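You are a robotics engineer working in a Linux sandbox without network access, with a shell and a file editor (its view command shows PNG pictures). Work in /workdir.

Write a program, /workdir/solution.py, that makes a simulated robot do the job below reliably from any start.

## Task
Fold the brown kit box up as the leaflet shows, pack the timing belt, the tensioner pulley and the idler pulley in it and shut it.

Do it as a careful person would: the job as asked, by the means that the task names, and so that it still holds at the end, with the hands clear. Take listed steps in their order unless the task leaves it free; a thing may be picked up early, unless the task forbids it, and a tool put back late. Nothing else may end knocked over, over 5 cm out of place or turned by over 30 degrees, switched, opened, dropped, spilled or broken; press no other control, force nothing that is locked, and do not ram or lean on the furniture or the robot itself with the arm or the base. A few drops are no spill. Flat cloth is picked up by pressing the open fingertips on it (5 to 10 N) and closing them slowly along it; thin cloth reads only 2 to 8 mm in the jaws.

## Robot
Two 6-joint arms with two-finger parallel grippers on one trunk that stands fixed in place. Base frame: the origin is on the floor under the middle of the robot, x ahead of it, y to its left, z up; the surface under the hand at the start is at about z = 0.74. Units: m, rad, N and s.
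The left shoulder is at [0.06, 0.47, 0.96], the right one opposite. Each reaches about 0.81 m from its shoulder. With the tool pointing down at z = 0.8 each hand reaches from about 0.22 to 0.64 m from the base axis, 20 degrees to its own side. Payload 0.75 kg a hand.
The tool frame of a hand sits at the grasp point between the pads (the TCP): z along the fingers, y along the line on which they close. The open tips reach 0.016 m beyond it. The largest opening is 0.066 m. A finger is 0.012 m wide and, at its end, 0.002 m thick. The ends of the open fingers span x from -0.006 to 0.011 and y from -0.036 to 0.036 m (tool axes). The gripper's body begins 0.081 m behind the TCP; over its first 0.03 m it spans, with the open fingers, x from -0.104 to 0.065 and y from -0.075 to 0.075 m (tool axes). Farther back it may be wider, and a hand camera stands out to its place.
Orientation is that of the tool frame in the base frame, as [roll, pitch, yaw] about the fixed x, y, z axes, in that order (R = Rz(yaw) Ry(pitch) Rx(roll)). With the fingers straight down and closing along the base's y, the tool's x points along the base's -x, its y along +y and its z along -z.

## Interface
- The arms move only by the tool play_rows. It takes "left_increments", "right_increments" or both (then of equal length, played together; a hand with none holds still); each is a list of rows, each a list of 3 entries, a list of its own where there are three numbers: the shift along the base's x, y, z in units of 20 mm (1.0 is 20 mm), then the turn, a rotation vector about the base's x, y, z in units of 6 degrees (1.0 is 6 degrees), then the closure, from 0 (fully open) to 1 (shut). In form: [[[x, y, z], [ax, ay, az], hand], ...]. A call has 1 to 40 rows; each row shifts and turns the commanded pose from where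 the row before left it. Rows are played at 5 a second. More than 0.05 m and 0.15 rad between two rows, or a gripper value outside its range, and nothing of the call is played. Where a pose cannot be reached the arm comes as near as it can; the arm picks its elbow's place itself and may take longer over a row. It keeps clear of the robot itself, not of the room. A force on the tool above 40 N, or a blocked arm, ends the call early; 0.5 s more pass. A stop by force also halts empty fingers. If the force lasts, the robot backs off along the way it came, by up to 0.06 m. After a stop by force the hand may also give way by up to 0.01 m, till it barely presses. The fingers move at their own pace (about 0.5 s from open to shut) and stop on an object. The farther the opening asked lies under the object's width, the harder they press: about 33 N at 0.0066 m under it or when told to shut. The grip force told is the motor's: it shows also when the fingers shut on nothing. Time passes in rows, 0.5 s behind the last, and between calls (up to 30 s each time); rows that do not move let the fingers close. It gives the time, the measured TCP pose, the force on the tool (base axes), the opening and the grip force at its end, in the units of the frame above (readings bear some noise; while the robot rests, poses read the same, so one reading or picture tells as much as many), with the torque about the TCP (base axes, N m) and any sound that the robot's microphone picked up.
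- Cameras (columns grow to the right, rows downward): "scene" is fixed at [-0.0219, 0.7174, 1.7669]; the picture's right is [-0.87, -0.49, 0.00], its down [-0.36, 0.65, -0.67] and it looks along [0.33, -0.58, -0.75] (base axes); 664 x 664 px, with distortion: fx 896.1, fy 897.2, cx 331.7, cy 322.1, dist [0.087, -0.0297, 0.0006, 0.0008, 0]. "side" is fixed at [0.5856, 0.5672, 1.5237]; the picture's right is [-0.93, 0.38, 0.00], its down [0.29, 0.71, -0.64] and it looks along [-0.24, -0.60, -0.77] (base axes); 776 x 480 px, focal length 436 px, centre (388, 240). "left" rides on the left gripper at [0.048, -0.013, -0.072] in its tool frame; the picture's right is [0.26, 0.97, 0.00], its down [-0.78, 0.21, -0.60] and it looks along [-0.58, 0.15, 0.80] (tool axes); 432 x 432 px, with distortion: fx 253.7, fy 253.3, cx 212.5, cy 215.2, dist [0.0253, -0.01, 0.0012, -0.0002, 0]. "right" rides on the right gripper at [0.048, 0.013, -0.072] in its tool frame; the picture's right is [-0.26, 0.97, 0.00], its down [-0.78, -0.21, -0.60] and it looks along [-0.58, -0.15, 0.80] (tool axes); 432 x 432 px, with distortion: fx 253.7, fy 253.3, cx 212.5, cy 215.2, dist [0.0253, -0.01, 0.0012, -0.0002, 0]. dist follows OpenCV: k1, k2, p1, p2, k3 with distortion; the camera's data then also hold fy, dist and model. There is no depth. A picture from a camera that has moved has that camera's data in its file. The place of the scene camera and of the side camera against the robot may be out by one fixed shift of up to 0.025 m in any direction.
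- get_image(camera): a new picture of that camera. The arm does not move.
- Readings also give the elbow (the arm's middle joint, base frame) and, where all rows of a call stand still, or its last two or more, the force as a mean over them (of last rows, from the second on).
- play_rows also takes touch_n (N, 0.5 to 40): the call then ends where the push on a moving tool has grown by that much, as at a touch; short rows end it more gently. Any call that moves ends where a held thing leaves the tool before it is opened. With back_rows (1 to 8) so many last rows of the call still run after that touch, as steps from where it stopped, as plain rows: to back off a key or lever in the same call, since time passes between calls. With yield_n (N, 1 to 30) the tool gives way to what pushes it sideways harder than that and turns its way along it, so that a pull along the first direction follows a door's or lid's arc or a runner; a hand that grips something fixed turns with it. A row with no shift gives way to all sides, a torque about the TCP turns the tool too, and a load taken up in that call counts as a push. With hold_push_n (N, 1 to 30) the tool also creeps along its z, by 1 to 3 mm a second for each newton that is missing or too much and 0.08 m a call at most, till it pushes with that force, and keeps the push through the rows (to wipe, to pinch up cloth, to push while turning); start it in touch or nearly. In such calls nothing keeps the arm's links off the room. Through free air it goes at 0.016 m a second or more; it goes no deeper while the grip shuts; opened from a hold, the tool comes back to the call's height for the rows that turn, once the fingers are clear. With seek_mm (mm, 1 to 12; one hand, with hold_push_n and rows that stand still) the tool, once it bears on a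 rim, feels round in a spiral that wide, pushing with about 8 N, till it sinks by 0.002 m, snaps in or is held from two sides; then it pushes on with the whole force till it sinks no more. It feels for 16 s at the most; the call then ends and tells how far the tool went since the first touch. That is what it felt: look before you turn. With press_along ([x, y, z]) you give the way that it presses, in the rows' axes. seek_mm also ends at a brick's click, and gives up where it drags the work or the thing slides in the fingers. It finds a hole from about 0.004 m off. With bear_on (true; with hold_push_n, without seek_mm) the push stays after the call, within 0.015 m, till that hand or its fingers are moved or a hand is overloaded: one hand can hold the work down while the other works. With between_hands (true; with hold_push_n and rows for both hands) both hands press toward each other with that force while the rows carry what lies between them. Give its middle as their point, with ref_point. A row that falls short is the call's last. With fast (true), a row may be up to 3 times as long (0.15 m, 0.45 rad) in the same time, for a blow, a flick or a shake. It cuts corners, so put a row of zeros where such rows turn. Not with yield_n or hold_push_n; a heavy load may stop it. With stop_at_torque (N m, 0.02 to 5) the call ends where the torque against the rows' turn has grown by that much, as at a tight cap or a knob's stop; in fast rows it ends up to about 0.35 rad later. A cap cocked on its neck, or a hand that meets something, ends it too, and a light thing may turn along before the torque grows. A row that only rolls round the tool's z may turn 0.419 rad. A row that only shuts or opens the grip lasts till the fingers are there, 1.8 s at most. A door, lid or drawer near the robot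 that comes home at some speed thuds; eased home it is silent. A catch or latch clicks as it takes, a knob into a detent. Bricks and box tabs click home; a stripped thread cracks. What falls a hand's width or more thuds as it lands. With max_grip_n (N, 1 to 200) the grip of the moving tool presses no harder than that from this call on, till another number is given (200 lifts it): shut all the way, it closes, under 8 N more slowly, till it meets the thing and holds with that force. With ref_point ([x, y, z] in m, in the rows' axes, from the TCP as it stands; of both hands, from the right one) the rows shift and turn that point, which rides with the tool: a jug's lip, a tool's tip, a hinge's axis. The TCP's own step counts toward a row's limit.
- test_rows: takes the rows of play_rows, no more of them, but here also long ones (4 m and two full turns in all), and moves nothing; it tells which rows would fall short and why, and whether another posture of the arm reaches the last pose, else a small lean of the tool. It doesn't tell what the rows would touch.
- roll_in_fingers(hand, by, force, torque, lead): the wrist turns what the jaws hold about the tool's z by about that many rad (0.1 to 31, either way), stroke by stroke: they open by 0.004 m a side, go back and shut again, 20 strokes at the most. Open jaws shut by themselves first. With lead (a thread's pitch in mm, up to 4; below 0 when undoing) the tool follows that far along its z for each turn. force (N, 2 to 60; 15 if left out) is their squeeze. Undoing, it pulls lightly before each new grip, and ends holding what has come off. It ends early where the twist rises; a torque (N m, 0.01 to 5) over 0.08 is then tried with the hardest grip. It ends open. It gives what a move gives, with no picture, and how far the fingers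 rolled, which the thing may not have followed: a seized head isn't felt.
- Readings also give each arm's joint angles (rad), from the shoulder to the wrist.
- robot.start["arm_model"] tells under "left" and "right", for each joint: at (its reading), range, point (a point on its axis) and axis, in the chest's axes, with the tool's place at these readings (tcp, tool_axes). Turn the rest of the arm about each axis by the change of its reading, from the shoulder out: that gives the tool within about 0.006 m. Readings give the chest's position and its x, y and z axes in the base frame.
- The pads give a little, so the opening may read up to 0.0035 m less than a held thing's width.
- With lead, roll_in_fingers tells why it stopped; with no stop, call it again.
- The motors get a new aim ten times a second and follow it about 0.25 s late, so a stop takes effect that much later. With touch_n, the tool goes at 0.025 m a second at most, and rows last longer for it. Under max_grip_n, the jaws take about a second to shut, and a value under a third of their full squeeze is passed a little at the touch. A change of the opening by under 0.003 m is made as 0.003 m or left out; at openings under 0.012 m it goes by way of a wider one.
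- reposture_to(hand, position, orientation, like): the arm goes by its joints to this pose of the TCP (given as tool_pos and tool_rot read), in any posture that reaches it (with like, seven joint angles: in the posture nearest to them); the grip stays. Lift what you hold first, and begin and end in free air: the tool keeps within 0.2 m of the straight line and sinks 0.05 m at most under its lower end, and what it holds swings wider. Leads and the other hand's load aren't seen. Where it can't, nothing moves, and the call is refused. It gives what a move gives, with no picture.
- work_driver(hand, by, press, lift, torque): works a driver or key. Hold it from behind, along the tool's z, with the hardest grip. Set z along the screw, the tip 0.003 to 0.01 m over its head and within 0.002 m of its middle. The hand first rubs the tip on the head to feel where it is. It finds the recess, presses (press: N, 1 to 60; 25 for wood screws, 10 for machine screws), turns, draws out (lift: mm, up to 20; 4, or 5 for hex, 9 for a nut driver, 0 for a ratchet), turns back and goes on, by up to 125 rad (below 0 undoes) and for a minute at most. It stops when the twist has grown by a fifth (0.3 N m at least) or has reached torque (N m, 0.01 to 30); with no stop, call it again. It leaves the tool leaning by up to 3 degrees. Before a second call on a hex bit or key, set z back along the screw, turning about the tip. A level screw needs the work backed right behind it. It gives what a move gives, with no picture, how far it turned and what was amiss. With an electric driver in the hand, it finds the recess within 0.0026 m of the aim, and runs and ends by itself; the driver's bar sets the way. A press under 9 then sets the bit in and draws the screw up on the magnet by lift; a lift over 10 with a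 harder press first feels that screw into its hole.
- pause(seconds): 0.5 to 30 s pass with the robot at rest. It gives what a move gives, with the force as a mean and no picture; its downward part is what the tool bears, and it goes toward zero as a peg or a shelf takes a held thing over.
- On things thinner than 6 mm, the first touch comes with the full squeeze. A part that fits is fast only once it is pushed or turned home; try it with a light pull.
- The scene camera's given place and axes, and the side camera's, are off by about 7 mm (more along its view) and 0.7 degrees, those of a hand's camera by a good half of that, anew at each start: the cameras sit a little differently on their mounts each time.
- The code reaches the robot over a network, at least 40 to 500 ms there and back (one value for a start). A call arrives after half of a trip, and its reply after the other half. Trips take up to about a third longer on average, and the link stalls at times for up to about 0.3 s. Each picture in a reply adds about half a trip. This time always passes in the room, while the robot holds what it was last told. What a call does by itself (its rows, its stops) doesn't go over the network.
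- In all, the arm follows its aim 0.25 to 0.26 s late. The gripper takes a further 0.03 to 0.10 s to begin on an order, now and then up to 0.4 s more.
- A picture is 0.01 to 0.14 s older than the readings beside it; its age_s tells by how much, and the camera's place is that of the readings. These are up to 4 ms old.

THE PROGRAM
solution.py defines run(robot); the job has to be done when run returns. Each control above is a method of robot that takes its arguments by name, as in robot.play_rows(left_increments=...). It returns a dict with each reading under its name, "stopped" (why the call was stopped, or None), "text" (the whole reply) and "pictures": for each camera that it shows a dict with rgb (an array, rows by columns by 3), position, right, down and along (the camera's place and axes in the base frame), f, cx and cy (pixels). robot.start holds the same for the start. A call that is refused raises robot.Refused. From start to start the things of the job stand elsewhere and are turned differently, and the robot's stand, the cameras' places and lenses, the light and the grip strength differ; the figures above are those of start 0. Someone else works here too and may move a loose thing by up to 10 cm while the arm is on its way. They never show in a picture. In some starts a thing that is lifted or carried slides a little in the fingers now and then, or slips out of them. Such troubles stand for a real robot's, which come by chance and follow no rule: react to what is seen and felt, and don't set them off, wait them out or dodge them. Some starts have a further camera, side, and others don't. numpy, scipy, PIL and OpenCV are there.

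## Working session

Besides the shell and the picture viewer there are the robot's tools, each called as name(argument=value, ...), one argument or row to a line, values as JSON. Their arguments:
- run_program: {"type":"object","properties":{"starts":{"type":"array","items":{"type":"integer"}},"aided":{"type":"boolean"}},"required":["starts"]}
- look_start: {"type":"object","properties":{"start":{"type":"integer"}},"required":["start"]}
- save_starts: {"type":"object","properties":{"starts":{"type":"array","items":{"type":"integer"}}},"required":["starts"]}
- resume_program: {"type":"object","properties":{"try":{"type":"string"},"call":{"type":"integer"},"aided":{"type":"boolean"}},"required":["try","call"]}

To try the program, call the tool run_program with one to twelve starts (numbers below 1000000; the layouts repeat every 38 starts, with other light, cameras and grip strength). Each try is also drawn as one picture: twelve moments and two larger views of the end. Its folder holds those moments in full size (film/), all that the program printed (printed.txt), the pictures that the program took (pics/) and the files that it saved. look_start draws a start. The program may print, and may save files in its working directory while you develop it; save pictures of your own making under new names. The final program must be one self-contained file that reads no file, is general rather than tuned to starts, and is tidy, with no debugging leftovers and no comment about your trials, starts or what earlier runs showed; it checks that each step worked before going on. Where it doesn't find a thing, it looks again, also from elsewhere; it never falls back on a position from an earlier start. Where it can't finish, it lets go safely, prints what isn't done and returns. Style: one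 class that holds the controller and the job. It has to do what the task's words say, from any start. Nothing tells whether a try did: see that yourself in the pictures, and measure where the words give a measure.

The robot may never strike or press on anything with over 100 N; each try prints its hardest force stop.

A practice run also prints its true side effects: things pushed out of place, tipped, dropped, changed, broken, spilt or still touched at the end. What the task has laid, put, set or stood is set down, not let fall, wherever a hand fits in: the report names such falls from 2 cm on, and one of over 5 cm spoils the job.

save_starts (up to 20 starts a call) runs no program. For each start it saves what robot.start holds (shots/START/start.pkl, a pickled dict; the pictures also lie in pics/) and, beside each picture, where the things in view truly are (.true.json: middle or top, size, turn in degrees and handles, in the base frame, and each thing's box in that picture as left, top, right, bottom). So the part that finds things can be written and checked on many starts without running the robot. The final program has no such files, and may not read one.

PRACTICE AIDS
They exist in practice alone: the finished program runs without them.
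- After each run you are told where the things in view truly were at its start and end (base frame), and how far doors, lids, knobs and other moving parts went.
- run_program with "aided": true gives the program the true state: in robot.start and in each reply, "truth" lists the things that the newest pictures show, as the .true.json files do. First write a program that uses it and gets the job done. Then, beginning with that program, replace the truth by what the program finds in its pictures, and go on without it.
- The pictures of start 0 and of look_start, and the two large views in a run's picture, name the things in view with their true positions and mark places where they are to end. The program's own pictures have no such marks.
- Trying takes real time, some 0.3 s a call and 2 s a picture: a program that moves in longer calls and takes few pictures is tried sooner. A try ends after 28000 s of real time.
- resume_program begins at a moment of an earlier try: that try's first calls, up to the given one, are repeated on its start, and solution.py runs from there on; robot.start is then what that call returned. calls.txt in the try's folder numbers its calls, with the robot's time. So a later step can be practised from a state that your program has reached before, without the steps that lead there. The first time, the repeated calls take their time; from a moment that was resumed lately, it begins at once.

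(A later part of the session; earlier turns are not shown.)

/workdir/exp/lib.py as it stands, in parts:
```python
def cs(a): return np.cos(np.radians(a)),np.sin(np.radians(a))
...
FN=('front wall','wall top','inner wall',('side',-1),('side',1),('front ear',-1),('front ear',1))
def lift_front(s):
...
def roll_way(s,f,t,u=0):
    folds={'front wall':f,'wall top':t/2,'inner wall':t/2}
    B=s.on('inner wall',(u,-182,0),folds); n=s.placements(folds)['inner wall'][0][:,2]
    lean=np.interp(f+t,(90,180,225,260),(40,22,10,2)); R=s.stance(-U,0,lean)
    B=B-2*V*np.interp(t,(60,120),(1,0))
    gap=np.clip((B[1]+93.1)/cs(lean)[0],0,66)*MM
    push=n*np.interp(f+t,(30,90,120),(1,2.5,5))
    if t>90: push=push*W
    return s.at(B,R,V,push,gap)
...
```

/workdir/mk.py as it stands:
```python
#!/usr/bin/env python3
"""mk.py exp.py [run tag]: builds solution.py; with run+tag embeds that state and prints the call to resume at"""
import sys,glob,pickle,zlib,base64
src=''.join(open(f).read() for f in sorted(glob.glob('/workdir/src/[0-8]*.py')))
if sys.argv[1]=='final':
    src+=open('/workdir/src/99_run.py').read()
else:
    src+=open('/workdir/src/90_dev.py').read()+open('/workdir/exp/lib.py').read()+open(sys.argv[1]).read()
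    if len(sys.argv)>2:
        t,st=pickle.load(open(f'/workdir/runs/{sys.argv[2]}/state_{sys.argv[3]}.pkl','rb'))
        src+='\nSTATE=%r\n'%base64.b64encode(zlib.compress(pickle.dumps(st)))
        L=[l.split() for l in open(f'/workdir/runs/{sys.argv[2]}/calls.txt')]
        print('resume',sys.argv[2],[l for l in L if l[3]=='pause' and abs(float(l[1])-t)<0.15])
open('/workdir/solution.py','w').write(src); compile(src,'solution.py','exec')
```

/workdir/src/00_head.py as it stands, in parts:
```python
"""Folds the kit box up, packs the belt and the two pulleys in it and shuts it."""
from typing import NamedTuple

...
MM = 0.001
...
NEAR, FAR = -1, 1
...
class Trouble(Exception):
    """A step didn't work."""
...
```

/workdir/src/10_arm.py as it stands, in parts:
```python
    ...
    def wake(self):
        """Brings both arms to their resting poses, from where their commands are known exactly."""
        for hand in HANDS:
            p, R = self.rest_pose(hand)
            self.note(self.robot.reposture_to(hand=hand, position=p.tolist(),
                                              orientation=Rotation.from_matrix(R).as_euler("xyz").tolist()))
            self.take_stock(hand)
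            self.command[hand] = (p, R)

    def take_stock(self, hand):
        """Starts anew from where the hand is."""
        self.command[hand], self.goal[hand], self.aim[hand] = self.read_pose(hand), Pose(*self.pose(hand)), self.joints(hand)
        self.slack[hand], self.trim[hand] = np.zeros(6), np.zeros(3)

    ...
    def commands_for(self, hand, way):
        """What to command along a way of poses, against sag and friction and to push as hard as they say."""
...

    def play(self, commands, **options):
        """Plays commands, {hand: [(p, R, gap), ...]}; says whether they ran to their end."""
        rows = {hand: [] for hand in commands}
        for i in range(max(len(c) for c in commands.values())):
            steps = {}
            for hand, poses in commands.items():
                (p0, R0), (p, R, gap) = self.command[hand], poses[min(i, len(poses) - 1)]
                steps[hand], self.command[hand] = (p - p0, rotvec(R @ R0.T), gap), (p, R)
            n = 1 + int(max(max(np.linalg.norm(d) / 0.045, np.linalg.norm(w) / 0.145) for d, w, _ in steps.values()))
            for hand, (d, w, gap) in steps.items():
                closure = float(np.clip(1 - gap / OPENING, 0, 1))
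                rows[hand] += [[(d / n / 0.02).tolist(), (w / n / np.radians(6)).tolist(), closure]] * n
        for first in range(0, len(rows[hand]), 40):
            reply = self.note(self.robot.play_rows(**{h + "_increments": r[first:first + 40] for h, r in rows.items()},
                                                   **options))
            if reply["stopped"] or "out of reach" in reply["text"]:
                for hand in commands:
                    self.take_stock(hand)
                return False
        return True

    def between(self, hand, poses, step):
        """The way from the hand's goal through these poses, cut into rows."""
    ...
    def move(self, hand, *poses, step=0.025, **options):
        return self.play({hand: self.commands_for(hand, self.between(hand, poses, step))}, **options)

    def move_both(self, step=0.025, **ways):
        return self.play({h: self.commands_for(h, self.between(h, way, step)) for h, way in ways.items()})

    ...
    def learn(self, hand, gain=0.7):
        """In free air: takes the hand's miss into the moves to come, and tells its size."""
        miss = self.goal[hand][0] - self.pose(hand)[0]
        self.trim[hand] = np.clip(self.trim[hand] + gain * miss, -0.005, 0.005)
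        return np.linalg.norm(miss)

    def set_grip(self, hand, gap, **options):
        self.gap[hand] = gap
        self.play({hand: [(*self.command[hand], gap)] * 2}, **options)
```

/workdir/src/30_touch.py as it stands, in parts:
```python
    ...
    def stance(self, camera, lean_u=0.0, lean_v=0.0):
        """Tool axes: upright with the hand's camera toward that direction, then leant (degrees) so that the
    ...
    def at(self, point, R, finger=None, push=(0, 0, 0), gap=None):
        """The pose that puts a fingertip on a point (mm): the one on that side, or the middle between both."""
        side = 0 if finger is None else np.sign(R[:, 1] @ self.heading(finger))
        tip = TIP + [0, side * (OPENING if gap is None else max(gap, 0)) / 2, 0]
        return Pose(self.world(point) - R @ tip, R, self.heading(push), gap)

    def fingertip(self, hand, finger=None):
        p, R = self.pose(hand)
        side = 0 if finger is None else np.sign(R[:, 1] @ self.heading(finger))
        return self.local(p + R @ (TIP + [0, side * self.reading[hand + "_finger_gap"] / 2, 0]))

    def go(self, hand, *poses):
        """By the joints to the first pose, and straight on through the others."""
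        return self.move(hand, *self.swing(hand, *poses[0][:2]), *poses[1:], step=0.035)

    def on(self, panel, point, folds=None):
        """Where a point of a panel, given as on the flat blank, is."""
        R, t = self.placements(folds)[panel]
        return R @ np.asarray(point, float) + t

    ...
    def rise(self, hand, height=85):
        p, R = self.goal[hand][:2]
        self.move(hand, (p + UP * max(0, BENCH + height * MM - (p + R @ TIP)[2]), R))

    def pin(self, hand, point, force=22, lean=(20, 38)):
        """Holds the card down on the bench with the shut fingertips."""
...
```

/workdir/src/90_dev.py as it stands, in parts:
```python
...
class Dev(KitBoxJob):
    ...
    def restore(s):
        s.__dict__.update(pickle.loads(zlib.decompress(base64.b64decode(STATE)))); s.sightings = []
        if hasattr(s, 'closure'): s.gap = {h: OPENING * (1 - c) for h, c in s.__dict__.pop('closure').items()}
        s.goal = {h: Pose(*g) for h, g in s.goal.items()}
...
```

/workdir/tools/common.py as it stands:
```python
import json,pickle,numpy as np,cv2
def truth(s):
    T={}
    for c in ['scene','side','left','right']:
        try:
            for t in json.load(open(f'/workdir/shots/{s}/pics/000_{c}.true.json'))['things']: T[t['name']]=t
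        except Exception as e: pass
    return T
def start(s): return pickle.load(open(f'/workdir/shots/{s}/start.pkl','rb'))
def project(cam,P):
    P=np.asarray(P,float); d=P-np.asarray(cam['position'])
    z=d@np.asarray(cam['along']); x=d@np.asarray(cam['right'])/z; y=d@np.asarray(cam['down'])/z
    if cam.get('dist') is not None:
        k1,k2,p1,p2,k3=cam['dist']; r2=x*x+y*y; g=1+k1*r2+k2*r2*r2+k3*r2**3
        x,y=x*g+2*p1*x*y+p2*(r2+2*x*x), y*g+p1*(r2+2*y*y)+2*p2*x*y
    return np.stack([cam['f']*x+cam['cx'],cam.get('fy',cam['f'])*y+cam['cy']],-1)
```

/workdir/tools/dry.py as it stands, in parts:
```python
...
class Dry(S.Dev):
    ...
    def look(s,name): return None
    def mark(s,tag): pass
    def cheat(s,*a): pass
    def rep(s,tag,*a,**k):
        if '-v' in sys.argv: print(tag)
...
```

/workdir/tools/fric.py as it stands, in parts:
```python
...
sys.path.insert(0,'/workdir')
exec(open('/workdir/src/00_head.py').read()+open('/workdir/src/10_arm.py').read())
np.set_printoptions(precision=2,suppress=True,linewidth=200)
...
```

resume_program(
  try="034_start1",
  call=86,
  aided=true,
)

```text
start 1: the program ran to its end; ended at 357 s after 45 calls; force stops 0; side effects: none; picture: runs/035_start1/film.png
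truly, at the start (base frame, m): brown kit box middle [0.435, -0.091, 0.741], turned -3.0 degrees; timing belt middle [0.381, 0.353, 0.751], turned -1.0 degrees; brown kit box inside top [0.435, -0.089, 0.743], turned -3.0 degrees; tensioner pulley middle [0.606, -0.284, 0.751], turned -124.0 degrees; idler pulley middle [0.423, -0.333, 0.751], turned -152.0 degrees; brown kit box left front ear middle [0.308, -0.201, 0.741], turned to -0.0 degrees (shut 90.0, open 0.0); brown kit box wall top middle [0.427, -0.234, 0.741], turned to -0.0 degrees (shut 90.0, open 0.0); brown kit box front wall middle [0.428, -0.207, 0.741], turned to -0.0 degrees (shut 90.0, open 0.0); brown kit box inner wall middle [0.425, -0.261, 0.741], turned to 0.0 degrees (shut 90.0, open 0.0); brown kit box left side middle [0.315, -0.084, 0.741], turned to 0.0 degrees (shut 90.0, open 0.0); brown kit box left back ear middle [0.322, 0.031, 0.741], turned to 0.0 degrees (shut 90.0, open 0.0); brown kit box right front ear middle [0.549, -0.216, 0.741], turned to -0.0 degrees (shut 90.0, open 0.0); brown kit box left lid wing middle [0.339, 0.145, 0.741], turned to 0.0 degrees (shut 90.0, open 0.0); brown kit box right side middle [0.556, -0.098, 0.741], turned to 0.0 degrees (shut 90.0, open 0.0); brown kit box back wall middle [0.442, 0.024, 0.741], turned to -0.0 degrees (shut 90.0, open 0.0); brown kit box lid middle [0.449, 0.135, 0.741], turned to 0.0 degrees (shut 90.0, open 0.0)
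truly, at the end (base frame, m): brown kit box middle [0.431, -0.091, 0.742], turned -7.0 degrees; timing belt middle [0.381, 0.353, 0.751], turned -1.0 degrees; brown kit box inside top [0.431, -0.09, 0.743], turned -7.0 degrees; tensioner pulley middle [0.606, -0.284, 0.751], turned -124.0 degrees; idler pulley middle [0.423, -0.333, 0.751], turned -152.0 degrees; brown kit box inner wall middle [0.409, -0.26, 0.742], turned to -0.0 degrees (shut 90.0, open 0.0); brown kit box wall top middle [0.413, -0.233, 0.742], turned to -0.0 degrees (shut 90.0, open 0.0); brown kit box lid flap middle [0.473, 0.238, 0.742], turned to 0.0 degrees (shut 90.0, open 0.0); brown kit box front wall middle [0.416, -0.206, 0.742], turned to 0.0 degrees (shut 90.0, open 0.0); brown kit box left front ear middle [0.353, -0.174, 0.765], turned to 82.3 degrees (shut 90.0, open 0.0); brown kit box right front ear middle [0.492, -0.192, 0.771], turned to 82.5 degrees (shut 90.0, open 0.0); compound bottle middle [0.375, 0.805, 0.79], turned -90.0 degrees; glaze bottle middle [0.305, 0.81, 0.795], turned -90.0 degrees; brown kit box left lid wing middle [0.35, 0.15, 0.742], turned to 0.0 degrees (shut 90.0, open 0.0); polish bottle middle [0.445, 0.815, 0.795], turned -90.0 degrees; brown kit box lid middle [0.459, 0.133, 0.741], turned to 0.0 degrees (shut 90.0, open 0.0)
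truly, parts that move: brown kit box left front ear turns from 90 (shut) to 0 (open) degrees: -0 at the start, -72.8 to 140.3 on the way, 82.3 at the end; brown kit box wall top turns from 90 (shut) to 0 (open) degrees: -0 at the start, -0 to -0 on the way, -0 at the end; brown kit box front wall turns from 90 (shut) to 0 (open) degrees: -0 at the start, -0 to -0 on the way, 0 at the end; brown kit box inner wall turns from 90 (shut) to 0 (open) degrees: 0 at the start, 0 to 0 on the way, -0 at the end; brown kit box left side turns from 90 (shut) to 0 (open) degrees: 0 at the start, 0 to 159 on the way, 90.8 at the end; brown kit box left back ear turns from 90 (shut) to 0 (open) degrees: 0 at the start, -72.8 to 130.2 on the way, 76 at the end; brown kit box right front ear turns from 90 (shut) to 0 (open) degrees: -0 at the start, -25.9 to 140.5 on the way, 82.5 at the end; brown kit box left lid wing turns from 90 (shut) to 0 (open) degrees: 0 at the start, 0 to 0 on the way, 0 at the end
grip: tip [ 107.1 -122.6   29.2] e[ 0.2  0.4 -0.4] F [-3.5 -1.8  1.6] box [0. 0. 1.] 1 t0 | 88.6 -14.3
   gap 0.0017
ear: tip [  88.1 -122.5   30.4] e[ 0.6 -0.2 -0.5] F [ 5.4  3.4 -0.2] box [-1. -1.  1.] 1 t0 | 84.9 18.9
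ear: tip [  68.9 -107.2   32. ] e[ 0.7 -0.5 -0.6] F [-2.1 -2.4 -2.7] box [ 0. -1.  1.] 1 t0 | 85.0 58.9
ear: tip [ 64.1 -82.7  32.1] e[ 0.5 -0.5 -0.9] F [-6.2 -5.7  1.5] box [ 0. -1.  1.] 1 t0 | 84.9 99.9
ear: tip [ 76.2 -61.4  30.9] e[ 0.2 -0.8 -1. ] F [-6.8 -7.5  2.2] box [ 0. -1.  1.] 1 t0 | 84.9 140.1
back: tip [ 66.4 -93.2  80.9] e[-1.6  1.3 -1.9] F [ 0.1  0.4 -2.6] box [ 0. -1.  1.] 1 t0 | 85.2 82.5
grip: tip [-107.7 -122.9   28.4] e[-0.8 -0.1 -1.2] F [2.4 1.9 0.8] box [-1. -0.  2.] -0 t0 | 88.5 -15.3
   gap 0.0017
ear: tip [ -87.8 -123.1   28.6] e[-0.3 -0.8 -2.3] F [-3.  -4.  -0.1] box [-1. -0.  1.] -0 t0 | 85.3 18.5
ear: tip [ -68.5 -107.7   30.1] e[-0.3 -1.1 -2.4] F [-2.8 -2.8  0.4] box [-1. -0.  1.] -0 t0 | 85.0 58.3
ear: tip [-63.7 -82.6  30.6] e[-0.  -0.3 -2.3] F [-1.9 -5.2  0. ] box [-1. -0.  1.] -0 t0 | 84.9 99.5
ear: tip [-76.5 -60.4  29.1] e[-0.6  0.2 -2.8] F [-1.2 -4.1  0.6] box [-1. -0.  1.] -0 t0 | 84.1 139.7
back: tip [-67.8 -93.6  80.1] e[ 0.3  0.8 -2.7] F [ 0.7  0.4 -2.5] box [0. 0. 1.] -0 t0 | 84.9 82.3
ear: tip [121.8 127.2  35.5] e[4.9 3.4 2.9] F [ 8.4 -4.3 -2.3] box [-0.  2.  1.] 1 t0 | 85.2 0.3
ear: tip [ 75.  105.6  37.1] e[4.7 4.1 1.4] F [-4.   4.7  0.6] box [-0.  2.  1.] 1 t0 | 92.0 65.4
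ear: tip [73.3 59.2 33.7] e[ 0.4  2.8 -1.8] F [-8.3  7.2  2.9] box [-0.  2.  1.] 1 t0 | 77.1 145.2
back: tip [ 79.  111.5  93.6] e[ 3.4  2.2 -1.7] F [-0.7 -0.4 -3. ] box [-0.  2.  1.] 1 t0 | 77.1 85.9
ear: tip [-98.5 127.7  29.2] e[-0.5  0.4 -0.9] F [-4.1  3.3  2.1] box [0. 0. 1.] 1 t0 | 92.0 11.3
ear: tip [-51.5 106.9  24.7] e[-0.   2.1 -1.6] F [-4.6  6.5  1.7] box [0. 0. 1.] 1 t0 | 92.0 79.5
ear: tip [-51.4  64.9  25.3] e[ 2.8  5.1 -1.2] F [-6.   8.3  1.3] box [0. 0. 1.] 1 t0 | 91.8 128.8
back: tip [-55.2 114.   83.9] e[ 1.6  1.3 -2.9] F [-0.5  0.2 -2.9] box [0. 0. 1.] 1 t0 | 90.8 76.1
```

```bash
cd /workdir; tail -14 runs/035_start1/calls.txt; ls runs/035_start1/film runs/035_start1/pics/*.png; python3 - <<'E'
import pickle
for p,t,st,rd in pickle.load(open('runs/035_start1/pics.pkl','rb')):
    b=t['brown kit box']; print(p['name'],rd['t'],b['centre'],b['yaw'],st['box'],st.get('off'))
E
```

```text
118 324.7 s pause
119 327.4 s play_rows
120 329.9 s play_rows
121 332.0 s play_rows
122 334.1 s play_rows
123 336.0 s play_rows
124 342.6 s pause
125 345.3 s play_rows
126 346.2 s play_rows
127 350.8 s play_rows
128 352.3 s play_rows
129 355.9 s play_rows
130 356.1 s get_image
131 357.3 s pause
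runs/035_start1/pics/115_scene.png
runs/035_start1/pics/144_scene.png
runs/035_start1/pics/166_scene.png

runs/035_start1/film:
00_71s.png
01_92s.png
02_103s.png
03_128s.png
04_148s.png
05_175s.png
06_198s.png
07_237s.png
08_267s.png
09_300s.png
10_334s.png
11_357s.png
scene 224.3 [0.431, -0.092, 0.741] -6.0 [ 0.42896134 -0.0951831  -0.11640456] [-0.00403866 -0.0001831  -0.0116848 ]
scene 299.4 [0.43, -0.092, 0.742] -7.0 [ 0.42696134 -0.0931831  -0.13385785] [-0.00403866 -0.0001831  -0.0116848 ]
scene 355.9 [0.431, -0.091, 0.742] -7.0 [ 0.42696134 -0.0911831  -0.13385785] [-0.00403866 -0.0001831  -0.0116848 ]
```

```bash
cd /workdir; cat >> exp/lib.py <<'E'
def nudge_side(s,h,k,to=95):
    side=('side',k); R=s.stance(-V,0,22) if h==s.front else s.stance(V,0,-25); s.gap[h]=0
    P=lambda a,up=0: s.at(s.on(side,(k*135,-50 if h==s.front else 50,-3),{side:a})+up*W,R)
    s.go(h,P(55,55),P(55)); s.learn(h); s.move(h,P(75),P(to),P(to),step=0.005); s.rep('nudge',h,None,(side,)); s.move(h,P(65),P(65,55)); s.rep('nudged',h,None,(side,))
E
cat > exp/e25.py <<'E'
def experiment(s):
    s.restore(); s.look('scene'); s.cheat(*FN,('back ear',-1),('back ear',1))
    nudge_side(s,s.front,FAR)
    lift_front(s); s.cheat(); s.pin(s.back,(15,55),20,(12,30)); s.mark('lifted'); s.cheat()
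    h=s.front
    s.move(h,*[roll_way(s,f,0) for f in range(15,86,5)]); s.rep('85',h,V,FN)
    for lo,hi in ((0,60),(60,90),(90,120),(120,150)):
        if not s.move(h,*[roll_way(s,88,t) for t in np.linspace(lo,hi,6)]): raise Trouble('jam')
        s.rep(hi,h,V,FN)
    s.mark('r150')
    R=s.stance(-U,0,0); c=np.array([0,-88.3,22.])
    s.move(h,s.at(c,R,gap=0.02),s.at(c,R,gap=0.014)); s.rep('14',h,V,FN)
    s.set_grip(h,0,max_grip_n=14); s.rep('pinch',h,V,FN); print(s.reading[h+'_finger_gap'],s.reading[h+'_grip_force'])
    for F in (10,20,30):
        z=s.fingertip(h)[2]; s.move(h,s.at((0,-88.3,z),R,push=-F*W)); s.rep(F,h,V,FN)
    s.mark('pushed')
    s.set_grip(h,0.03,max_grip_n=200); s.rise(h); s.rep('off',h,V,FN); s.mark('front')
E
./mk.py exp/e25.py 035_start1 ears; python3 tools/dry.py
```

```text
resume 035_start1 [['131', '357.3', 's', 'pause']]
0.002 0.0
calls 29 rows 193
```

resume_program(
  try="035_start1",
  call=131,
  aided=true,
)

```text
start 1: the program ran to its end; ended at 415 s after 29 calls; force stops 1, the hardest at 40 N; side effects: kit box is still touched; kit box inner is still touched; picture: runs/036_start1/film.png
truly, at the start (base frame, m): brown kit box middle [0.435, -0.091, 0.741], turned -3.0 degrees; timing belt middle [0.381, 0.353, 0.751], turned -1.0 degrees; brown kit box inside top [0.435, -0.089, 0.743], turned -3.0 degrees; tensioner pulley middle [0.606, -0.284, 0.751], turned -124.0 degrees; idler pulley middle [0.423, -0.333, 0.751], turned -152.0 degrees; brown kit box left front ear middle [0.308, -0.201, 0.741], turned to -0.0 degrees (shut 90.0, open 0.0); brown kit box wall top middle [0.427, -0.234, 0.741], turned to -0.0 degrees (shut 90.0, open 0.0); brown kit box front wall middle [0.428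, -0.207, 0.741], turned to -0.0 degrees (shut 90.0, open 0.0); brown kit box inner wall middle [0.425, -0.261, 0.741], turned to 0.0 degrees (shut 90.0, open 0.0); brown kit box left side middle [0.315, -0.084, 0.741], turned to 0.0 degrees (shut 90.0, open 0.0); brown kit box left back ear middle [0.322, 0.031, 0.741], turned to 0.0 degrees (shut 90.0, open 0.0); brown kit box right front ear middle [0.549, -0.216, 0.741], turned to -0.0 degrees (shut 90.0, open 0.0); brown kit box left lid wing middle [0.339, 0.145, 0.741], turned to 0.0 degrees (shut 90.0, open 0.0); brown kit box right side middle [0.556, -0.098, 0.741], turned to 0.0 degrees (shut 90.0, open 0.0); brown kit box back wall middle [0.442, 0.024, 0.741], turned to -0.0 degrees (shut 90.0, open 0.0); brown kit box lid middle [0.449, 0.135, 0.741], turned to 0.0 degrees (shut 90.0, open 0.0)
truly, at the end (base frame, m): brown kit box middle [0.437, -0.081, 0.741], turned -7.0 degrees; timing belt middle [0.381, 0.353, 0.751], turned -1.0 degrees; brown kit box inside top [0.437, -0.079, 0.743], turned -7.0 degrees; tensioner pulley middle [0.606, -0.284, 0.751], turned -124.0 degrees; idler pulley middle [0.423, -0.333, 0.751], turned -152.0 degrees; brown kit box wall top middle [0.425, -0.168, 0.791], turned to 57.7 degrees (shut 90.0, open 0.0); brown kit box inner wall middle [0.429, -0.142, 0.797], turned to 22.2 degrees (shut 90.0, open 0.0); brown kit box front wall middle [0.425, -0.172, 0.766], turned to 90.6 degrees (shut 90.0, open 0.0); brown kit box back wall middle [0.451, 0.034, 0.742], turned to 0.0 degrees (shut 90.0, open 0.0); brown kit box right back ear middle [0.52, -0.001, 0.768], turned to 85.8 degrees (shut 90.0, open 0.0); brown kit box right front ear middle [0.496, -0.174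, 0.769], turned to 97.4 degrees (shut 90.0, open 0.0); brown kit box left front ear middle [0.357, -0.159, 0.767], turned to 92.2 degrees (shut 90.0, open 0.0); brown kit box left back ear middle [0.378, 0.022, 0.767], turned to 75.9 degrees (shut 90.0, open 0.0); brown kit box right side middle [0.535, -0.094, 0.766], turned to 83.3 degrees (shut 90.0, open 0.0); brown kit box left side middle [0.34, -0.068, 0.766], turned to 87.0 degrees (shut 90.0, open 0.0); brown kit box lid middle [0.466, 0.143, 0.742], turned to -0.0 degrees (shut 90.0, open 0.0)
truly, parts that move: brown kit box left front ear turns from 90 (shut) to 0 (open) degrees: -0 at the start, -40.8 to 140.3 on the way, 92.2 at the end; brown kit box wall top turns from 90 (shut) to 0 (open) degrees: -0 at the start, -0 to 57.7 on the way, 57.7 at the end; brown kit box front wall turns from 90 (shut) to 0 (open) degrees: -0 at the start, -0 to 91.3 on the way, 90.6 at the end; brown kit box inner wall turns from 90 (shut) to 0 (open) degrees: 0 at the start, 0 to 24.8 on the way, 22.2 at the end; brown kit box left side turns from 90 (shut) to 0 (open) degrees: 0 at the start, 0 to 94.6 on the way, 87 at the end; brown kit box left back ear turns from 90 (shut) to 0 (open) degrees: 0 at the start, -40.9 to 130.2 on the way, 75.9 at the end; brown kit box right front ear turns from 90 (shut) to 0 (open) degrees: -0 at the start, -14.3 to 140.5 on the way, 97.4 at the end; brown kit box left lid wing turns from 90 (shut) to 0 (open) degrees: 0 at the start, 0 to 0 on the way, 0 at the end
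nudge: tip [ 99.8 -51.   40.8] e[ 2.  -1.   0.5] F [ 6.5  4.5 -1.7] box [-11.   2.   2.] -1 t0 | 78.6
nudged: tip [119.  -50.   87.9] e[ 2.2  0.  -1.5] F [ 0.   0.4 -2.6] box [-11.   2.   2.] -1 t0 | 78.6
raised: tip [-98.2  11.   50.7] e[-1.6  0.9 -3.3] F [ 0.2  1.4 -3.4] box [-1.  6. 15.] -0 t6 | 0.6 0.0 0.0 84.3 78.6 82.3 82.4
lowered: tip [-94.9  12.5  26.6] e[1.6 2.5 0.6] F [ 1.6 -1.3 12.1] box [3. 6. 1.] -0 t0 | 7.7 4.1 3.4 90.0 78.6 82.3 82.4
50: tip [ -75.8 -155.1   68.1] e[ 2.2 -2.3 -1.7] F [-1.9 -4.8 -1.3] box [2. 7. 1.] -0 t0 | 34.6 11.5 10.2 89.1 78.6 84.4 82.4
set: tip [   1.1 -203.9   18.1] e[ 1.2  1.1 -1.9] F [-2.9 -0.4  2.3] box [2. 7. 1.] -0 t0 | 15.6 1.2 1.3 89.6 78.6 82.4 82.4
85: tip [   2.1 -104.2   90.3] e[ 2.1 -1.2 -1.1] F [-4.3 -4.9  1.6] box [0. 0. 1.] 1 t0 | 77.0 7.9 6.9 87.2 78.6 88.2 86.3
60: tip [  2.8 -60.8  78.7] e[2.6 1.6 2.8] F [-2.  -3.1  5.4] box [0. 0. 1.] 1 t0 | 90.6 35.6 13.9 87.2 78.6 91.2 95.7
90: tip [  2.4 -52.3  65.1] e[2.3 1.2 7.5] F [-5.1 -7.8 16.9] box [0. 0. 1.] 1 t0 | 90.7 53.5 17.3 87.1 82.0 93.6 97.9
120: tip [  2.9 -52.3  58.4] e[ 2.6  2.1 20.2] F [-14.3 -16.2  32.3] box [0. 0. 1.] 1 t0 | 91.3 56.3 22.9 86.7 83.0 111.8 98.9
   >> stopped in row 4 (right hand): the force on the tool passed its limit at 40 N (the readings are from after the stop); the commanded pose is now the measured one
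TROUBLE jam
```

```bash
cd /workdir; python3 - <<'E'
s=open('exp/lib.py').read()
s=s.replace("(40,22,10,2)","(40,35,18,2)").replace("gap=np.clip((B[1]+93.1)/cs(lean)[0],0,66)*MM","gap=np.clip((B[1]+93.1+np.interp(t,(0,30,90,115),(0,7,6,0)))/cs(lean)[0],0,66)*MM")
open('exp/lib.py','w').write(s)
s=open('exp/e25.py').read()
a=s.index("    nudge_side"); b=s.index("    h=s.front")
open('exp/e26.py','w').write(s[:a]+s[b:])
E
./mk.py exp/e26.py 036_start1 lifted; python3 tools/dry.py
```

```text
resume 036_start1 [['153', '403.2', 's', 'pause']]
0.002 0.0
calls 12 rows 51
```

resume_program(
  try="036_start1",
  call=153,
  aided=true,
)

```text
start 1: the program ran to its end; ended at 415 s after 7 calls; force stops 0; side effects: kit box is still touched; kit box inner is still touched; picture: runs/037_start1/film.png
truly, at the start (base frame, m): brown kit box middle [0.435, -0.091, 0.741], turned -3.0 degrees; timing belt middle [0.381, 0.353, 0.751], turned -1.0 degrees; brown kit box inside top [0.435, -0.089, 0.743], turned -3.0 degrees; tensioner pulley middle [0.606, -0.284, 0.751], turned -124.0 degrees; idler pulley middle [0.423, -0.333, 0.751], turned -152.0 degrees; brown kit box left front ear middle [0.308, -0.201, 0.741], turned to -0.0 degrees (shut 90.0, open 0.0); brown kit box wall top middle [0.427, -0.234, 0.741], turned to -0.0 degrees (shut 90.0, open 0.0); brown kit box front wall middle [0.428, -0.207, 0.741], turned to -0.0 degrees (shut 90.0, open 0.0); brown kit box inner wall middle [0.425, -0.261, 0.741], turned to 0.0 degrees (shut 90.0, open 0.0); brown kit box left side middle [0.315, -0.084, 0.741], turned to 0.0 degrees (shut 90.0, open 0.0); brown kit box left back ear middle [0.322, 0.031, 0.741], turned to 0.0 degrees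 (shut 90.0, open 0.0); brown kit box right front ear middle [0.549, -0.216, 0.741], turned to -0.0 degrees (shut 90.0, open 0.0); brown kit box left lid wing middle [0.339, 0.145, 0.741], turned to 0.0 degrees (shut 90.0, open 0.0); brown kit box right side middle [0.556, -0.098, 0.741], turned to 0.0 degrees (shut 90.0, open 0.0); brown kit box back wall middle [0.442, 0.024, 0.741], turned to -0.0 degrees (shut 90.0, open 0.0); brown kit box lid middle [0.449, 0.135, 0.741], turned to 0.0 degrees (shut 90.0, open 0.0)
truly, at the end (base frame, m): brown kit box middle [0.435, -0.084, 0.741], turned -8.0 degrees; timing belt middle [0.381, 0.353, 0.751], turned -1.0 degrees; brown kit box inside top [0.435, -0.082, 0.743], turned -8.0 degrees; tensioner pulley middle [0.606, -0.284, 0.751], turned -124.0 degrees; idler pulley middle [0.423, -0.333, 0.751], turned -152.0 degrees; brown kit box wall top middle [0.423, -0.173, 0.789], turned to 96.5 degrees (shut 90.0, open 0.0); brown kit box inner wall middle [0.427, -0.147, 0.781], turned to 14.2 degrees (shut 90.0, open 0.0); brown kit box front wall middle [0.423, -0.175, 0.766], turned to 88.1 degrees (shut 90.0, open 0.0); brown kit box back wall middle [0.45, 0.031, 0.741], turned to 0.0 degrees (shut 90.0, open 0.0); brown kit box right back ear middle [0.516, -0.003, 0.765], turned to 85.8 degrees (shut 90.0, open 0.0); brown kit box right front ear middle [0.49, -0.18, 0.766], turned to 90.7 degrees (shut 90.0, open 0.0); brown kit box left front ear middle [0.357, -0.162, 0.765], turned to 90.2 degrees (shut 90.0, open 0.0); brown kit box left back ear middle [0.378, 0.019, 0.765], turned to 76.0 degrees (shut 90.0, open 0.0); brown kit box right side middle [0.531, -0.096, 0.766], turned to 90.0 degrees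 (shut 90.0, open 0.0); brown kit box left side middle [0.339, -0.071, 0.766], turned to 90.1 degrees (shut 90.0, open 0.0); brown kit box lid middle [0.465, 0.141, 0.742], turned to -0.0 degrees (shut 90.0, open 0.0)
truly, parts that move: brown kit box left front ear turns from 90 (shut) to 0 (open) degrees: -0 at the start, -0 to 91 on the way, 90.2 at the end; brown kit box wall top turns from 90 (shut) to 0 (open) degrees: -0 at the start, -0 to 96.5 on the way, 96.5 at the end; brown kit box front wall turns from 90 (shut) to 0 (open) degrees: -0 at the start, -0 to 90.6 on the way, 88.1 at the end; brown kit box inner wall turns from 90 (shut) to 0 (open) degrees: 0 at the start, 0 to 16.7 on the way, 14.2 at the end; brown kit box left side turns from 90 (shut) to 0 (open) degrees: 0 at the start, 0 to 90.8 on the way, 90.1 at the end; brown kit box left back ear turns from 90 (shut) to 0 (open) degrees: 0 at the start, 0 to 76 on the way, 76 at the end; brown kit box right front ear turns from 90 (shut) to 0 (open) degrees: -0 at the start, -0 to 96.1 on the way, 90.7 at the end; brown kit box left lid wing turns from 90 (shut) to 0 (open) degrees: 0 at the start, 0 to 0 on the way, 0 at the end
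85: tip [   2.2 -103.7   90.5] e[ 2.3 -0.7 -0.9] F [-3.6 -4.6  2.6] box [0. 0. 1.] 2 t0 | 77.0 7.9 6.9 87.2 78.6 88.2 86.3
60: tip [  2.4 -61.7  78.4] e[2.2 0.8 2.6] F [-2.3 -4.   7.2] box [0. 0. 1.] 1 t0 | 90.6 34.8 13.8 87.2 78.6 91.0 95.5
90: tip [  2.2 -51.9  58. ] e[2.1 1.9 0.8] F [-2.  -1.2  5.9] box [0. 0. 1.] 1 t0 | 89.1 65.8 16.7 87.5 84.4 90.1 96.1
   >> stopped in row 6 (right hand): the held thing left the tool; the commanded pose is now the measured one
TROUBLE jam
```

```bash
cd /workdir; python3 - <<'E'
s=open('src/10_arm.py').read()
s=s.replace('''    def play(self, commands, **options):
        """Plays commands, {hand: [(p, R, gap), ...]}; says whether they ran to their end."""
        rows = {hand: [] for hand in commands}
''','''    def play(self, commands, **options):
        """Plays commands, {hand: [(p, R, gap), ...]}; tells how many of them were left when it was stopped."""
        rows, left = {hand: [] for hand in commands}, []
''').replace('''        for i in range(max(len(c) for c in commands.values())):
''','''        count = max(len(c) for c in commands.values())
        for i in range(count):
''').replace('''            for hand, (d, w, gap) in steps.items():
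''','''            left += [count - i] * n
            for hand, (d, w, gap) in steps.items():
''').replace('''                    self.take_stock(hand)
                return False
        return True
''','''                    self.take_stock(hand)
                row = re.search(r"row (\\d+)", reply["text"])
                return left[min(first + (int(row[1]) - 1 if row else 0), len(left) - 1)]
        return 0
''').replace('''        return self.play({hand: self.commands_for(hand, self.between(hand, poses, step))}, **options)
''','''        """Moves through the poses, and on where card has only brushed both fingers; says whether it got there."""
        way = self.between(hand, poses, step)
        for _ in range(4):
            left = self.play({hand: self.commands_for(hand, way)}, **options)
            if not left or "left the tool" not in str(self.reading["stopped"]):
                break
            way = way[-left:]
        return not left
''').replace("        return self.play({h: self.commands_for(h, self.between(h, way, step)) for h, way in ways.items()})","        return not self.play({h: self.commands_for(h, self.between(h, way, step)) for h, way in ways.items()})")
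open('src/10_arm.py','w').write(s)
s=open('src/00_head.py').read().replace("from typing","import re\nfrom typing"); open('src/00_head.py','w').write(s)
s=open('tools/dry.py').read().replace("        return True\n    def look","        return 0\n    def look"); open('tools/dry.py','w').write(s)
E
./mk.py exp/e26.py 036_start1 lifted; python3 tools/dry.py
```

```text
resume 036_start1 [['153', '403.2', 's', 'pause']]
0.002 0.0
calls 12 rows 51
```

resume_program(
  try="036_start1",
  call=153,
  aided=true,
)

```text
start 1: the program ran to its end; ended at 432 s after 18 calls; force stops 0; side effects: none; picture: runs/038_start1/film.png
truly, at the start (base frame, m): brown kit box middle [0.435, -0.091, 0.741], turned -3.0 degrees; timing belt middle [0.381, 0.353, 0.751], turned -1.0 degrees; brown kit box inside top [0.435, -0.089, 0.743], turned -3.0 degrees; tensioner pulley middle [0.606, -0.284, 0.751], turned -124.0 degrees; idler pulley middle [0.423, -0.333, 0.751], turned -152.0 degrees; brown kit box left front ear middle [0.308, -0.201, 0.741], turned to -0.0 degrees (shut 90.0, open 0.0); brown kit box wall top middle [0.427, -0.234, 0.741], turned to -0.0 degrees (shut 90.0, open 0.0); brown kit box front wall middle [0.428, -0.207, 0.741], turned to -0.0 degrees (shut 90.0, open 0.0); brown kit box inner wall middle [0.425, -0.261, 0.741], turned to 0.0 degrees (shut 90.0, open 0.0); brown kit box left side middle [0.315, -0.084, 0.741], turned to 0.0 degrees (shut 90.0, open 0.0); brown kit box left back ear middle [0.322, 0.031, 0.741], turned to 0.0 degrees (shut 90.0, open 0.0); brown kit box right front ear middle [0.549, -0.216, 0.741], turned to -0.0 degrees (shut 90.0, open 0.0); brown kit box left lid wing middle [0.339, 0.145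, 0.741], turned to 0.0 degrees (shut 90.0, open 0.0); brown kit box right side middle [0.556, -0.098, 0.741], turned to 0.0 degrees (shut 90.0, open 0.0); brown kit box back wall middle [0.442, 0.024, 0.741], turned to -0.0 degrees (shut 90.0, open 0.0); brown kit box lid middle [0.449, 0.135, 0.741], turned to 0.0 degrees (shut 90.0, open 0.0)
truly, at the end (base frame, m): brown kit box middle [0.43, -0.092, 0.742], turned -9.0 degrees; timing belt middle [0.381, 0.353, 0.751], turned -1.0 degrees; brown kit box inside top [0.43, -0.09, 0.743], turned -9.0 degrees; tensioner pulley middle [0.606, -0.284, 0.751], turned -124.0 degrees; idler pulley middle [0.423, -0.333, 0.751], turned -152.0 degrees; brown kit box inner wall middle [0.414, -0.192, 0.8], turned to 35.3 degrees (shut 90.0, open 0.0); brown kit box back wall middle [0.449, 0.023, 0.742], turned to -0.1 degrees (shut 90.0, open 0.0); brown kit box right back ear middle [0.515, -0.014, 0.767], turned to 85.7 degrees (shut 90.0, open 0.0); brown kit box wall top middle [0.41, -0.211, 0.782], turned to 55.8 degrees (shut 90.0, open 0.0); brown kit box front wall middle [0.413, -0.197, 0.76], turned to 50.3 degrees (shut 90.0, open 0.0); brown kit box left front ear middle [0.349, -0.169, 0.765], turned to 87.3 degrees (shut 90.0, open 0.0); brown kit box right front ear middle [0.483, -0.193, 0.767], turned to 84.4 degrees (shut 90.0, open 0.0); brown kit box left back ear middle [0.376, 0.013, 0.765], turned to 75.8 degrees (shut 90.0, open 0.0); brown kit box right side middle [0.527, -0.108, 0.766], turned to 86.6 degrees (shut 90.0, open 0.0); brown kit box left side middle [0.335, -0.076, 0.766], turned to 90.1 degrees (shut 90.0, open 0.0); brown kit box lid middle [0.467, 0.132, 0.741], turned to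 0.1 degrees (shut 90.0, open 0.0)
truly, parts that move: brown kit box left front ear turns from 90 (shut) to 0 (open) degrees: -0 at the start, -0 to 91 on the way, 87.3 at the end; brown kit box wall top turns from 90 (shut) to 0 (open) degrees: -0 at the start, -0 to 96.7 on the way, 55.8 at the end; brown kit box front wall turns from 90 (shut) to 0 (open) degrees: -0 at the start, -0 to 90.6 on the way, 50.3 at the end; brown kit box inner wall turns from 90 (shut) to 0 (open) degrees: 0 at the start, 0 to 63.4 on the way, 35.3 at the end; brown kit box left side turns from 90 (shut) to 0 (open) degrees: 0 at the start, 0 to 90.1 on the way, 90.1 at the end; brown kit box left back ear turns from 90 (shut) to 0 (open) degrees: 0 at the start, 0 to 76 on the way, 75.8 at the end; brown kit box right front ear turns from 90 (shut) to 0 (open) degrees: -0 at the start, -0 to 96.1 on the way, 84.4 at the end; brown kit box left lid wing turns from 90 (shut) to 0 (open) degrees: 0 at the start, 0 to 0 on the way, 0 at the end
85: tip [   2.2 -103.7   90.5] e[ 2.3 -0.7 -0.9] F [-3.6 -4.6  2.6] box [0. 0. 1.] 2 t0 | 77.0 7.9 6.9 87.2 78.6 88.2 86.3
60: tip [  2.4 -61.7  78.4] e[2.2 0.8 2.6] F [-2.3 -4.   7.2] box [0. 0. 1.] 1 t0 | 90.6 34.8 13.8 87.2 78.6 91.0 95.5
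90: tip [  2.2 -51.9  58. ] e[2.1 1.9 0.8] F [-2.  -1.2  5.9] box [0. 0. 1.] 1 t0 | 89.1 65.8 16.7 87.5 84.4 90.1 96.1
   >> stopped in row 6 (right hand): the held thing left the tool; the commanded pose is now the measured one
120: tip [  2.1 -56.   39.1] e[ 2.  -0.5  1.5] F [3.  0.8 3.2] box [0. 0. 1.] 1 t0 | 88.9 96.7 13.4 90.1 90.0 89.8 89.9
   >> stopped in row 6 (right hand): the held thing left the tool; the commanded pose is now the measured one
150: tip [  4.3 -62.   32.1] e[4.  4.4 9.9] F [1.1 1.5 5.9] box [3. 7. 1.] 1 t0 | 88.0 96.5 38.7 90.1 89.9 89.5 89.5
14: tip [  3.  -72.9  31.5] e[2.7 7.1 9.3] F [-2.3 -3.6  0.1] box [3. 5. 3.] -0 t1 | 88.7 95.9 63.4 90.1 90.0 89.5 89.5
pinch: tip [  2.9 -73.   31.4] e[2.7 7.2 9.2] F [-2.7 -4.2  0.7] box [3. 5. 3.] 1 t1 | 88.7 95.9 63.4 90.1 90.0 89.5 89.5
0.0157 13.5
10: tip [  0.8 -75.9  30.4] e[ 0.7  4.3 -0.9] F [ 3.6  4.3 -1.6] box [1. 2. 2.] -0 t0 | 88.7 95.9 63.3 90.1 90.0 89.5 89.5
20: tip [ -0.7 -77.2  29.5] e[-0.7  3.  -0.8] F [ 2.8  2.2 10. ] box [-1.  1.  1.] -0 t0 | 88.7 95.9 63.3 90.1 90.0 89.5 89.5
30: tip [ -0.7 -77.4  29.3] e[-0.7  2.9 -0.2] F [ 1.3  0.3 20.8] box [-1.  1.  1.] -0 t0 | 88.7 95.9 63.3 90.1 90.0 89.5 89.5
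   >> right hand out of reach, approached as far as the arm can: row 1 (row 1: the arm can't take that pose from this posture; short by 0.0 m and 0.07 rad)
off: tip [ -7.1 -78.7  68. ] e[ -6.5  -8.8 -17.4] F [-0.3  0.1 -3.9] box [-4. -9.  2.] -0 t0 | 51.5 56.7 35.3 90.1 86.7 87.4 84.7
```

```bash
cd /workdir; python3 - <<'E'
s=open('exp/lib.py').read()
s=s.replace("folds={'front wall':f,'wall top':t/2,'inner wall':t/2}","top=np.interp(t,(0,25,110,180),(0,13,96,96)); folds={'front wall':f,'wall top':top,'inner wall':t-top}")
s=s.replace("(u,-182,0),folds)","(u,np.interp(t,(100,140),(-183,-190)),0),folds)")
s=s.replace("(90,180,225,260),(40,35,18,2)","(90,180,215,240),(40,35,18,2)")
open('exp/lib.py','w').write(s)
E
cat > exp/e27.py <<'E'
def experiment(s):
    s.restore(); s.look('scene'); s.cheat()
    h=s.front; FN=('front wall','wall top','inner wall')
    s.move(h,*[roll_way(s,f,0) for f in range(15,86,5)])
    for lo,hi in ((0,90),(90,125),(125,152)):
        if not s.move(h,*[roll_way(s,88,t) for t in np.linspace(lo,hi,8)]): raise Trouble('jam')
        s.rep(hi,h,V,FN); print(s.reading[h+'_finger_gap'],s.reading[h+'_grip_force'])
    R=s.stance(-U,0,0)
    s.move(h,s.at((0,-93.1,5),R,-V,gap=0.032),s.at((0,-93.1,5),R,-V,gap=0.032)); s.rep('low',h,V,FN); s.mark('low')
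    for g in (0.026,0.02,0.014,0.008,0):
        s.move(h,*[s.at((0,-93.1+max(g*500,4.8),5),R,gap=g)]*2); s.rep(g,h,V,FN); print(s.reading[h+'_finger_gap'],s.reading[h+'_grip_force'])
    s.mark('pinched'); s.look(h)
E
./mk.py exp/e27.py 036_start1 lifted; python3 tools/dry.py
```

```text
resume 036_start1 [['153', '403.2', 's', 'pause']]
0.05856147388913058 0.0
0.04417331417581701 0.0
0.029675618985975278 0.0
0.026 0.0
0.02 0.0
0.014 0.0
0.008 0.0
0.002 0.0
calls 10 rows 52
```

resume_program(
  try="036_start1",
  call=153,
  aided=true,
)

```text
start 1: the program ran to its end; ended at 424 s after 14 calls; force stops 0; side effects: kit box is still touched; kit box front is still touched; kit box inner is still touched; picture: runs/039_start1/film.png
truly, at the start (base frame, m): brown kit box middle [0.435, -0.091, 0.741], turned -3.0 degrees; timing belt middle [0.381, 0.353, 0.751], turned -1.0 degrees; brown kit box inside top [0.435, -0.089, 0.743], turned -3.0 degrees; tensioner pulley middle [0.606, -0.284, 0.751], turned -124.0 degrees; idler pulley middle [0.423, -0.333, 0.751], turned -152.0 degrees; brown kit box left front ear middle [0.308, -0.201, 0.741], turned to -0.0 degrees (shut 90.0, open 0.0); brown kit box wall top middle [0.427, -0.234, 0.741], turned to -0.0 degrees (shut 90.0, open 0.0); brown kit box front wall middle [0.428, -0.207, 0.741], turned to -0.0 degrees (shut 90.0, open 0.0); brown kit box inner wall middle [0.425, -0.261, 0.741], turned to 0.0 degrees (shut 90.0, open 0.0); brown kit box left side middle [0.315, -0.084, 0.741], turned to 0.0 degrees (shut 90.0, open 0.0); brown kit box left back ear middle [0.322, 0.031, 0.741], turned to 0.0 degrees (shut 90.0, open 0.0); brown kit box right front ear middle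 [0.549, -0.216, 0.741], turned to -0.0 degrees (shut 90.0, open 0.0); brown kit box left lid wing middle [0.339, 0.145, 0.741], turned to 0.0 degrees (shut 90.0, open 0.0); brown kit box right side middle [0.556, -0.098, 0.741], turned to 0.0 degrees (shut 90.0, open 0.0); brown kit box back wall middle [0.442, 0.024, 0.741], turned to -0.0 degrees (shut 90.0, open 0.0); brown kit box lid middle [0.449, 0.135, 0.741], turned to 0.0 degrees (shut 90.0, open 0.0)
truly, at the end (base frame, m): brown kit box middle [0.436, -0.083, 0.741], turned -7.0 degrees; timing belt middle [0.381, 0.353, 0.751], turned -1.0 degrees; brown kit box inside top [0.437, -0.081, 0.743], turned -7.0 degrees; tensioner pulley middle [0.606, -0.284, 0.751], turned -124.0 degrees; idler pulley middle [0.423, -0.333, 0.751], turned -152.0 degrees; brown kit box front wall middle [0.425, -0.173, 0.766], turned to 90.3 degrees (shut 90.0, open 0.0); brown kit box wall top middle [0.425, -0.173, 0.793], turned to -3.5 degrees (shut 90.0, open 0.0); brown kit box inner wall middle [0.424, -0.177, 0.82], turned to -5.2 degrees (shut 90.0, open 0.0); brown kit box back wall middle [0.451, 0.032, 0.742], turned to 0.0 degrees (shut 90.0, open 0.0); brown kit box right back ear middle [0.522, -0.003, 0.77], turned to 85.8 degrees (shut 90.0, open 0.0); brown kit box right front ear middle [0.497, -0.179, 0.771], turned to 89.9 degrees (shut 90.0, open 0.0); brown kit box left front ear middle [0.357, -0.161, 0.767], turned to 89.8 degrees (shut 90.0, open 0.0); brown kit box left back ear middle [0.378, 0.021, 0.767], turned to 75.9 degrees (shut 90.0, open 0.0); brown kit box right side middle [0.537, -0.096, 0.765], turned to 78.6 degrees (shut 90.0, open 0.0); brown kit box left side middle [0.339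, -0.07, 0.766], turned to 87.1 degrees (shut 90.0, open 0.0); brown kit box lid middle [0.465, 0.142, 0.742], turned to -0.0 degrees (shut 90.0, open 0.0)
truly, parts that move: brown kit box left front ear turns from 90 (shut) to 0 (open) degrees: -0 at the start, -0 to 89.9 on the way, 89.8 at the end; brown kit box wall top turns from 90 (shut) to 0 (open) degrees: -0 at the start, -3.6 to 8 on the way, -3.5 at the end; brown kit box front wall turns from 90 (shut) to 0 (open) degrees: -0 at the start, -0 to 90.4 on the way, 90.3 at the end; brown kit box inner wall turns from 90 (shut) to 0 (open) degrees: 0 at the start, -5.2 to 7 on the way, -5.2 at the end; brown kit box left side turns from 90 (shut) to 0 (open) degrees: 0 at the start, 0 to 89.8 on the way, 87.1 at the end; brown kit box left back ear turns from 90 (shut) to 0 (open) degrees: 0 at the start, 0 to 76 on the way, 75.9 at the end; brown kit box right front ear turns from 90 (shut) to 0 (open) degrees: -0 at the start, -0 to 89.9 on the way, 89.9 at the end; brown kit box left lid wing turns from 90 (shut) to 0 (open) degrees: 0 at the start, 0 to 0 on the way, 0 at the end
90: tip [  0.6 -56.   47.8] e[ 0.4 -4.8 -5.8] F [-2.9 -3.6  3. ] box [0. 0. 1.] 1 t0 | 54.0 2.5 0.3
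0.0586 0.6
125: tip [  0.3 -57.   23.4] e[ 0.4 -5.8 -4.2] F [-5.2 -7.3  4.9] box [0. 0. 1.] 1 t0 | 64.5 2.5 0.5
0.0447 1.0
152: tip [  0.5 -65.7  11.9] e[ 0.6 -2.4  0.2] F [-6.3 -9.1  7.3] box [0. 0. 1.] 1 t0 | 81.8 2.1 0.1
0.0304 2.7
low: tip [  0.7 -64.3  10.8] e[ 0.8 -2.5  5.9] F [-11.  -13.2  16. ] box [0. 0. 1.] 1 t0 | 84.2 1.6 0.1
0.026: tip [  0.7 -66.9  10.7] e[ 0.9 -0.3  5.9] F [-3.4 -1.7  7.3] box [0. 0. 1.] 1 t0 | 85.9 0.1 -1.3
0.0275 5.5
0.02: tip [  1.9 -72.4  11.1] e[2.  0.4 6.2] F [-1.8 -0.7  7.5] box [-0.  1.  1.] 2 t0 | 88.3 -1.9 -3.7
0.0209 4.5
0.014: tip [  2.5 -78.   11.1] e[2.5 0.4 6.1] F [-0.4 -1.2  8.1] box [1. 1. 1.] 2 t0 | 87.6 -1.6 -3.5
0.0154 4.5
0.008: tip [  2.9 -82.6  11.3] e[2.9 0.6 6.3] F [-1.2 -2.4  6.8] box [1. 1. 1.] 2 t0 | 88.6 -2.3 -4.0
0.0104 4.9
0: tip [  3.6 -89.3  11.2] e[ 3.6 -1.8  6.2] F [1.8 0.2 8.7] box [1. 1. 1.] 2 t0 | 90.4 -3.6 -5.2
0.002 32.8
```

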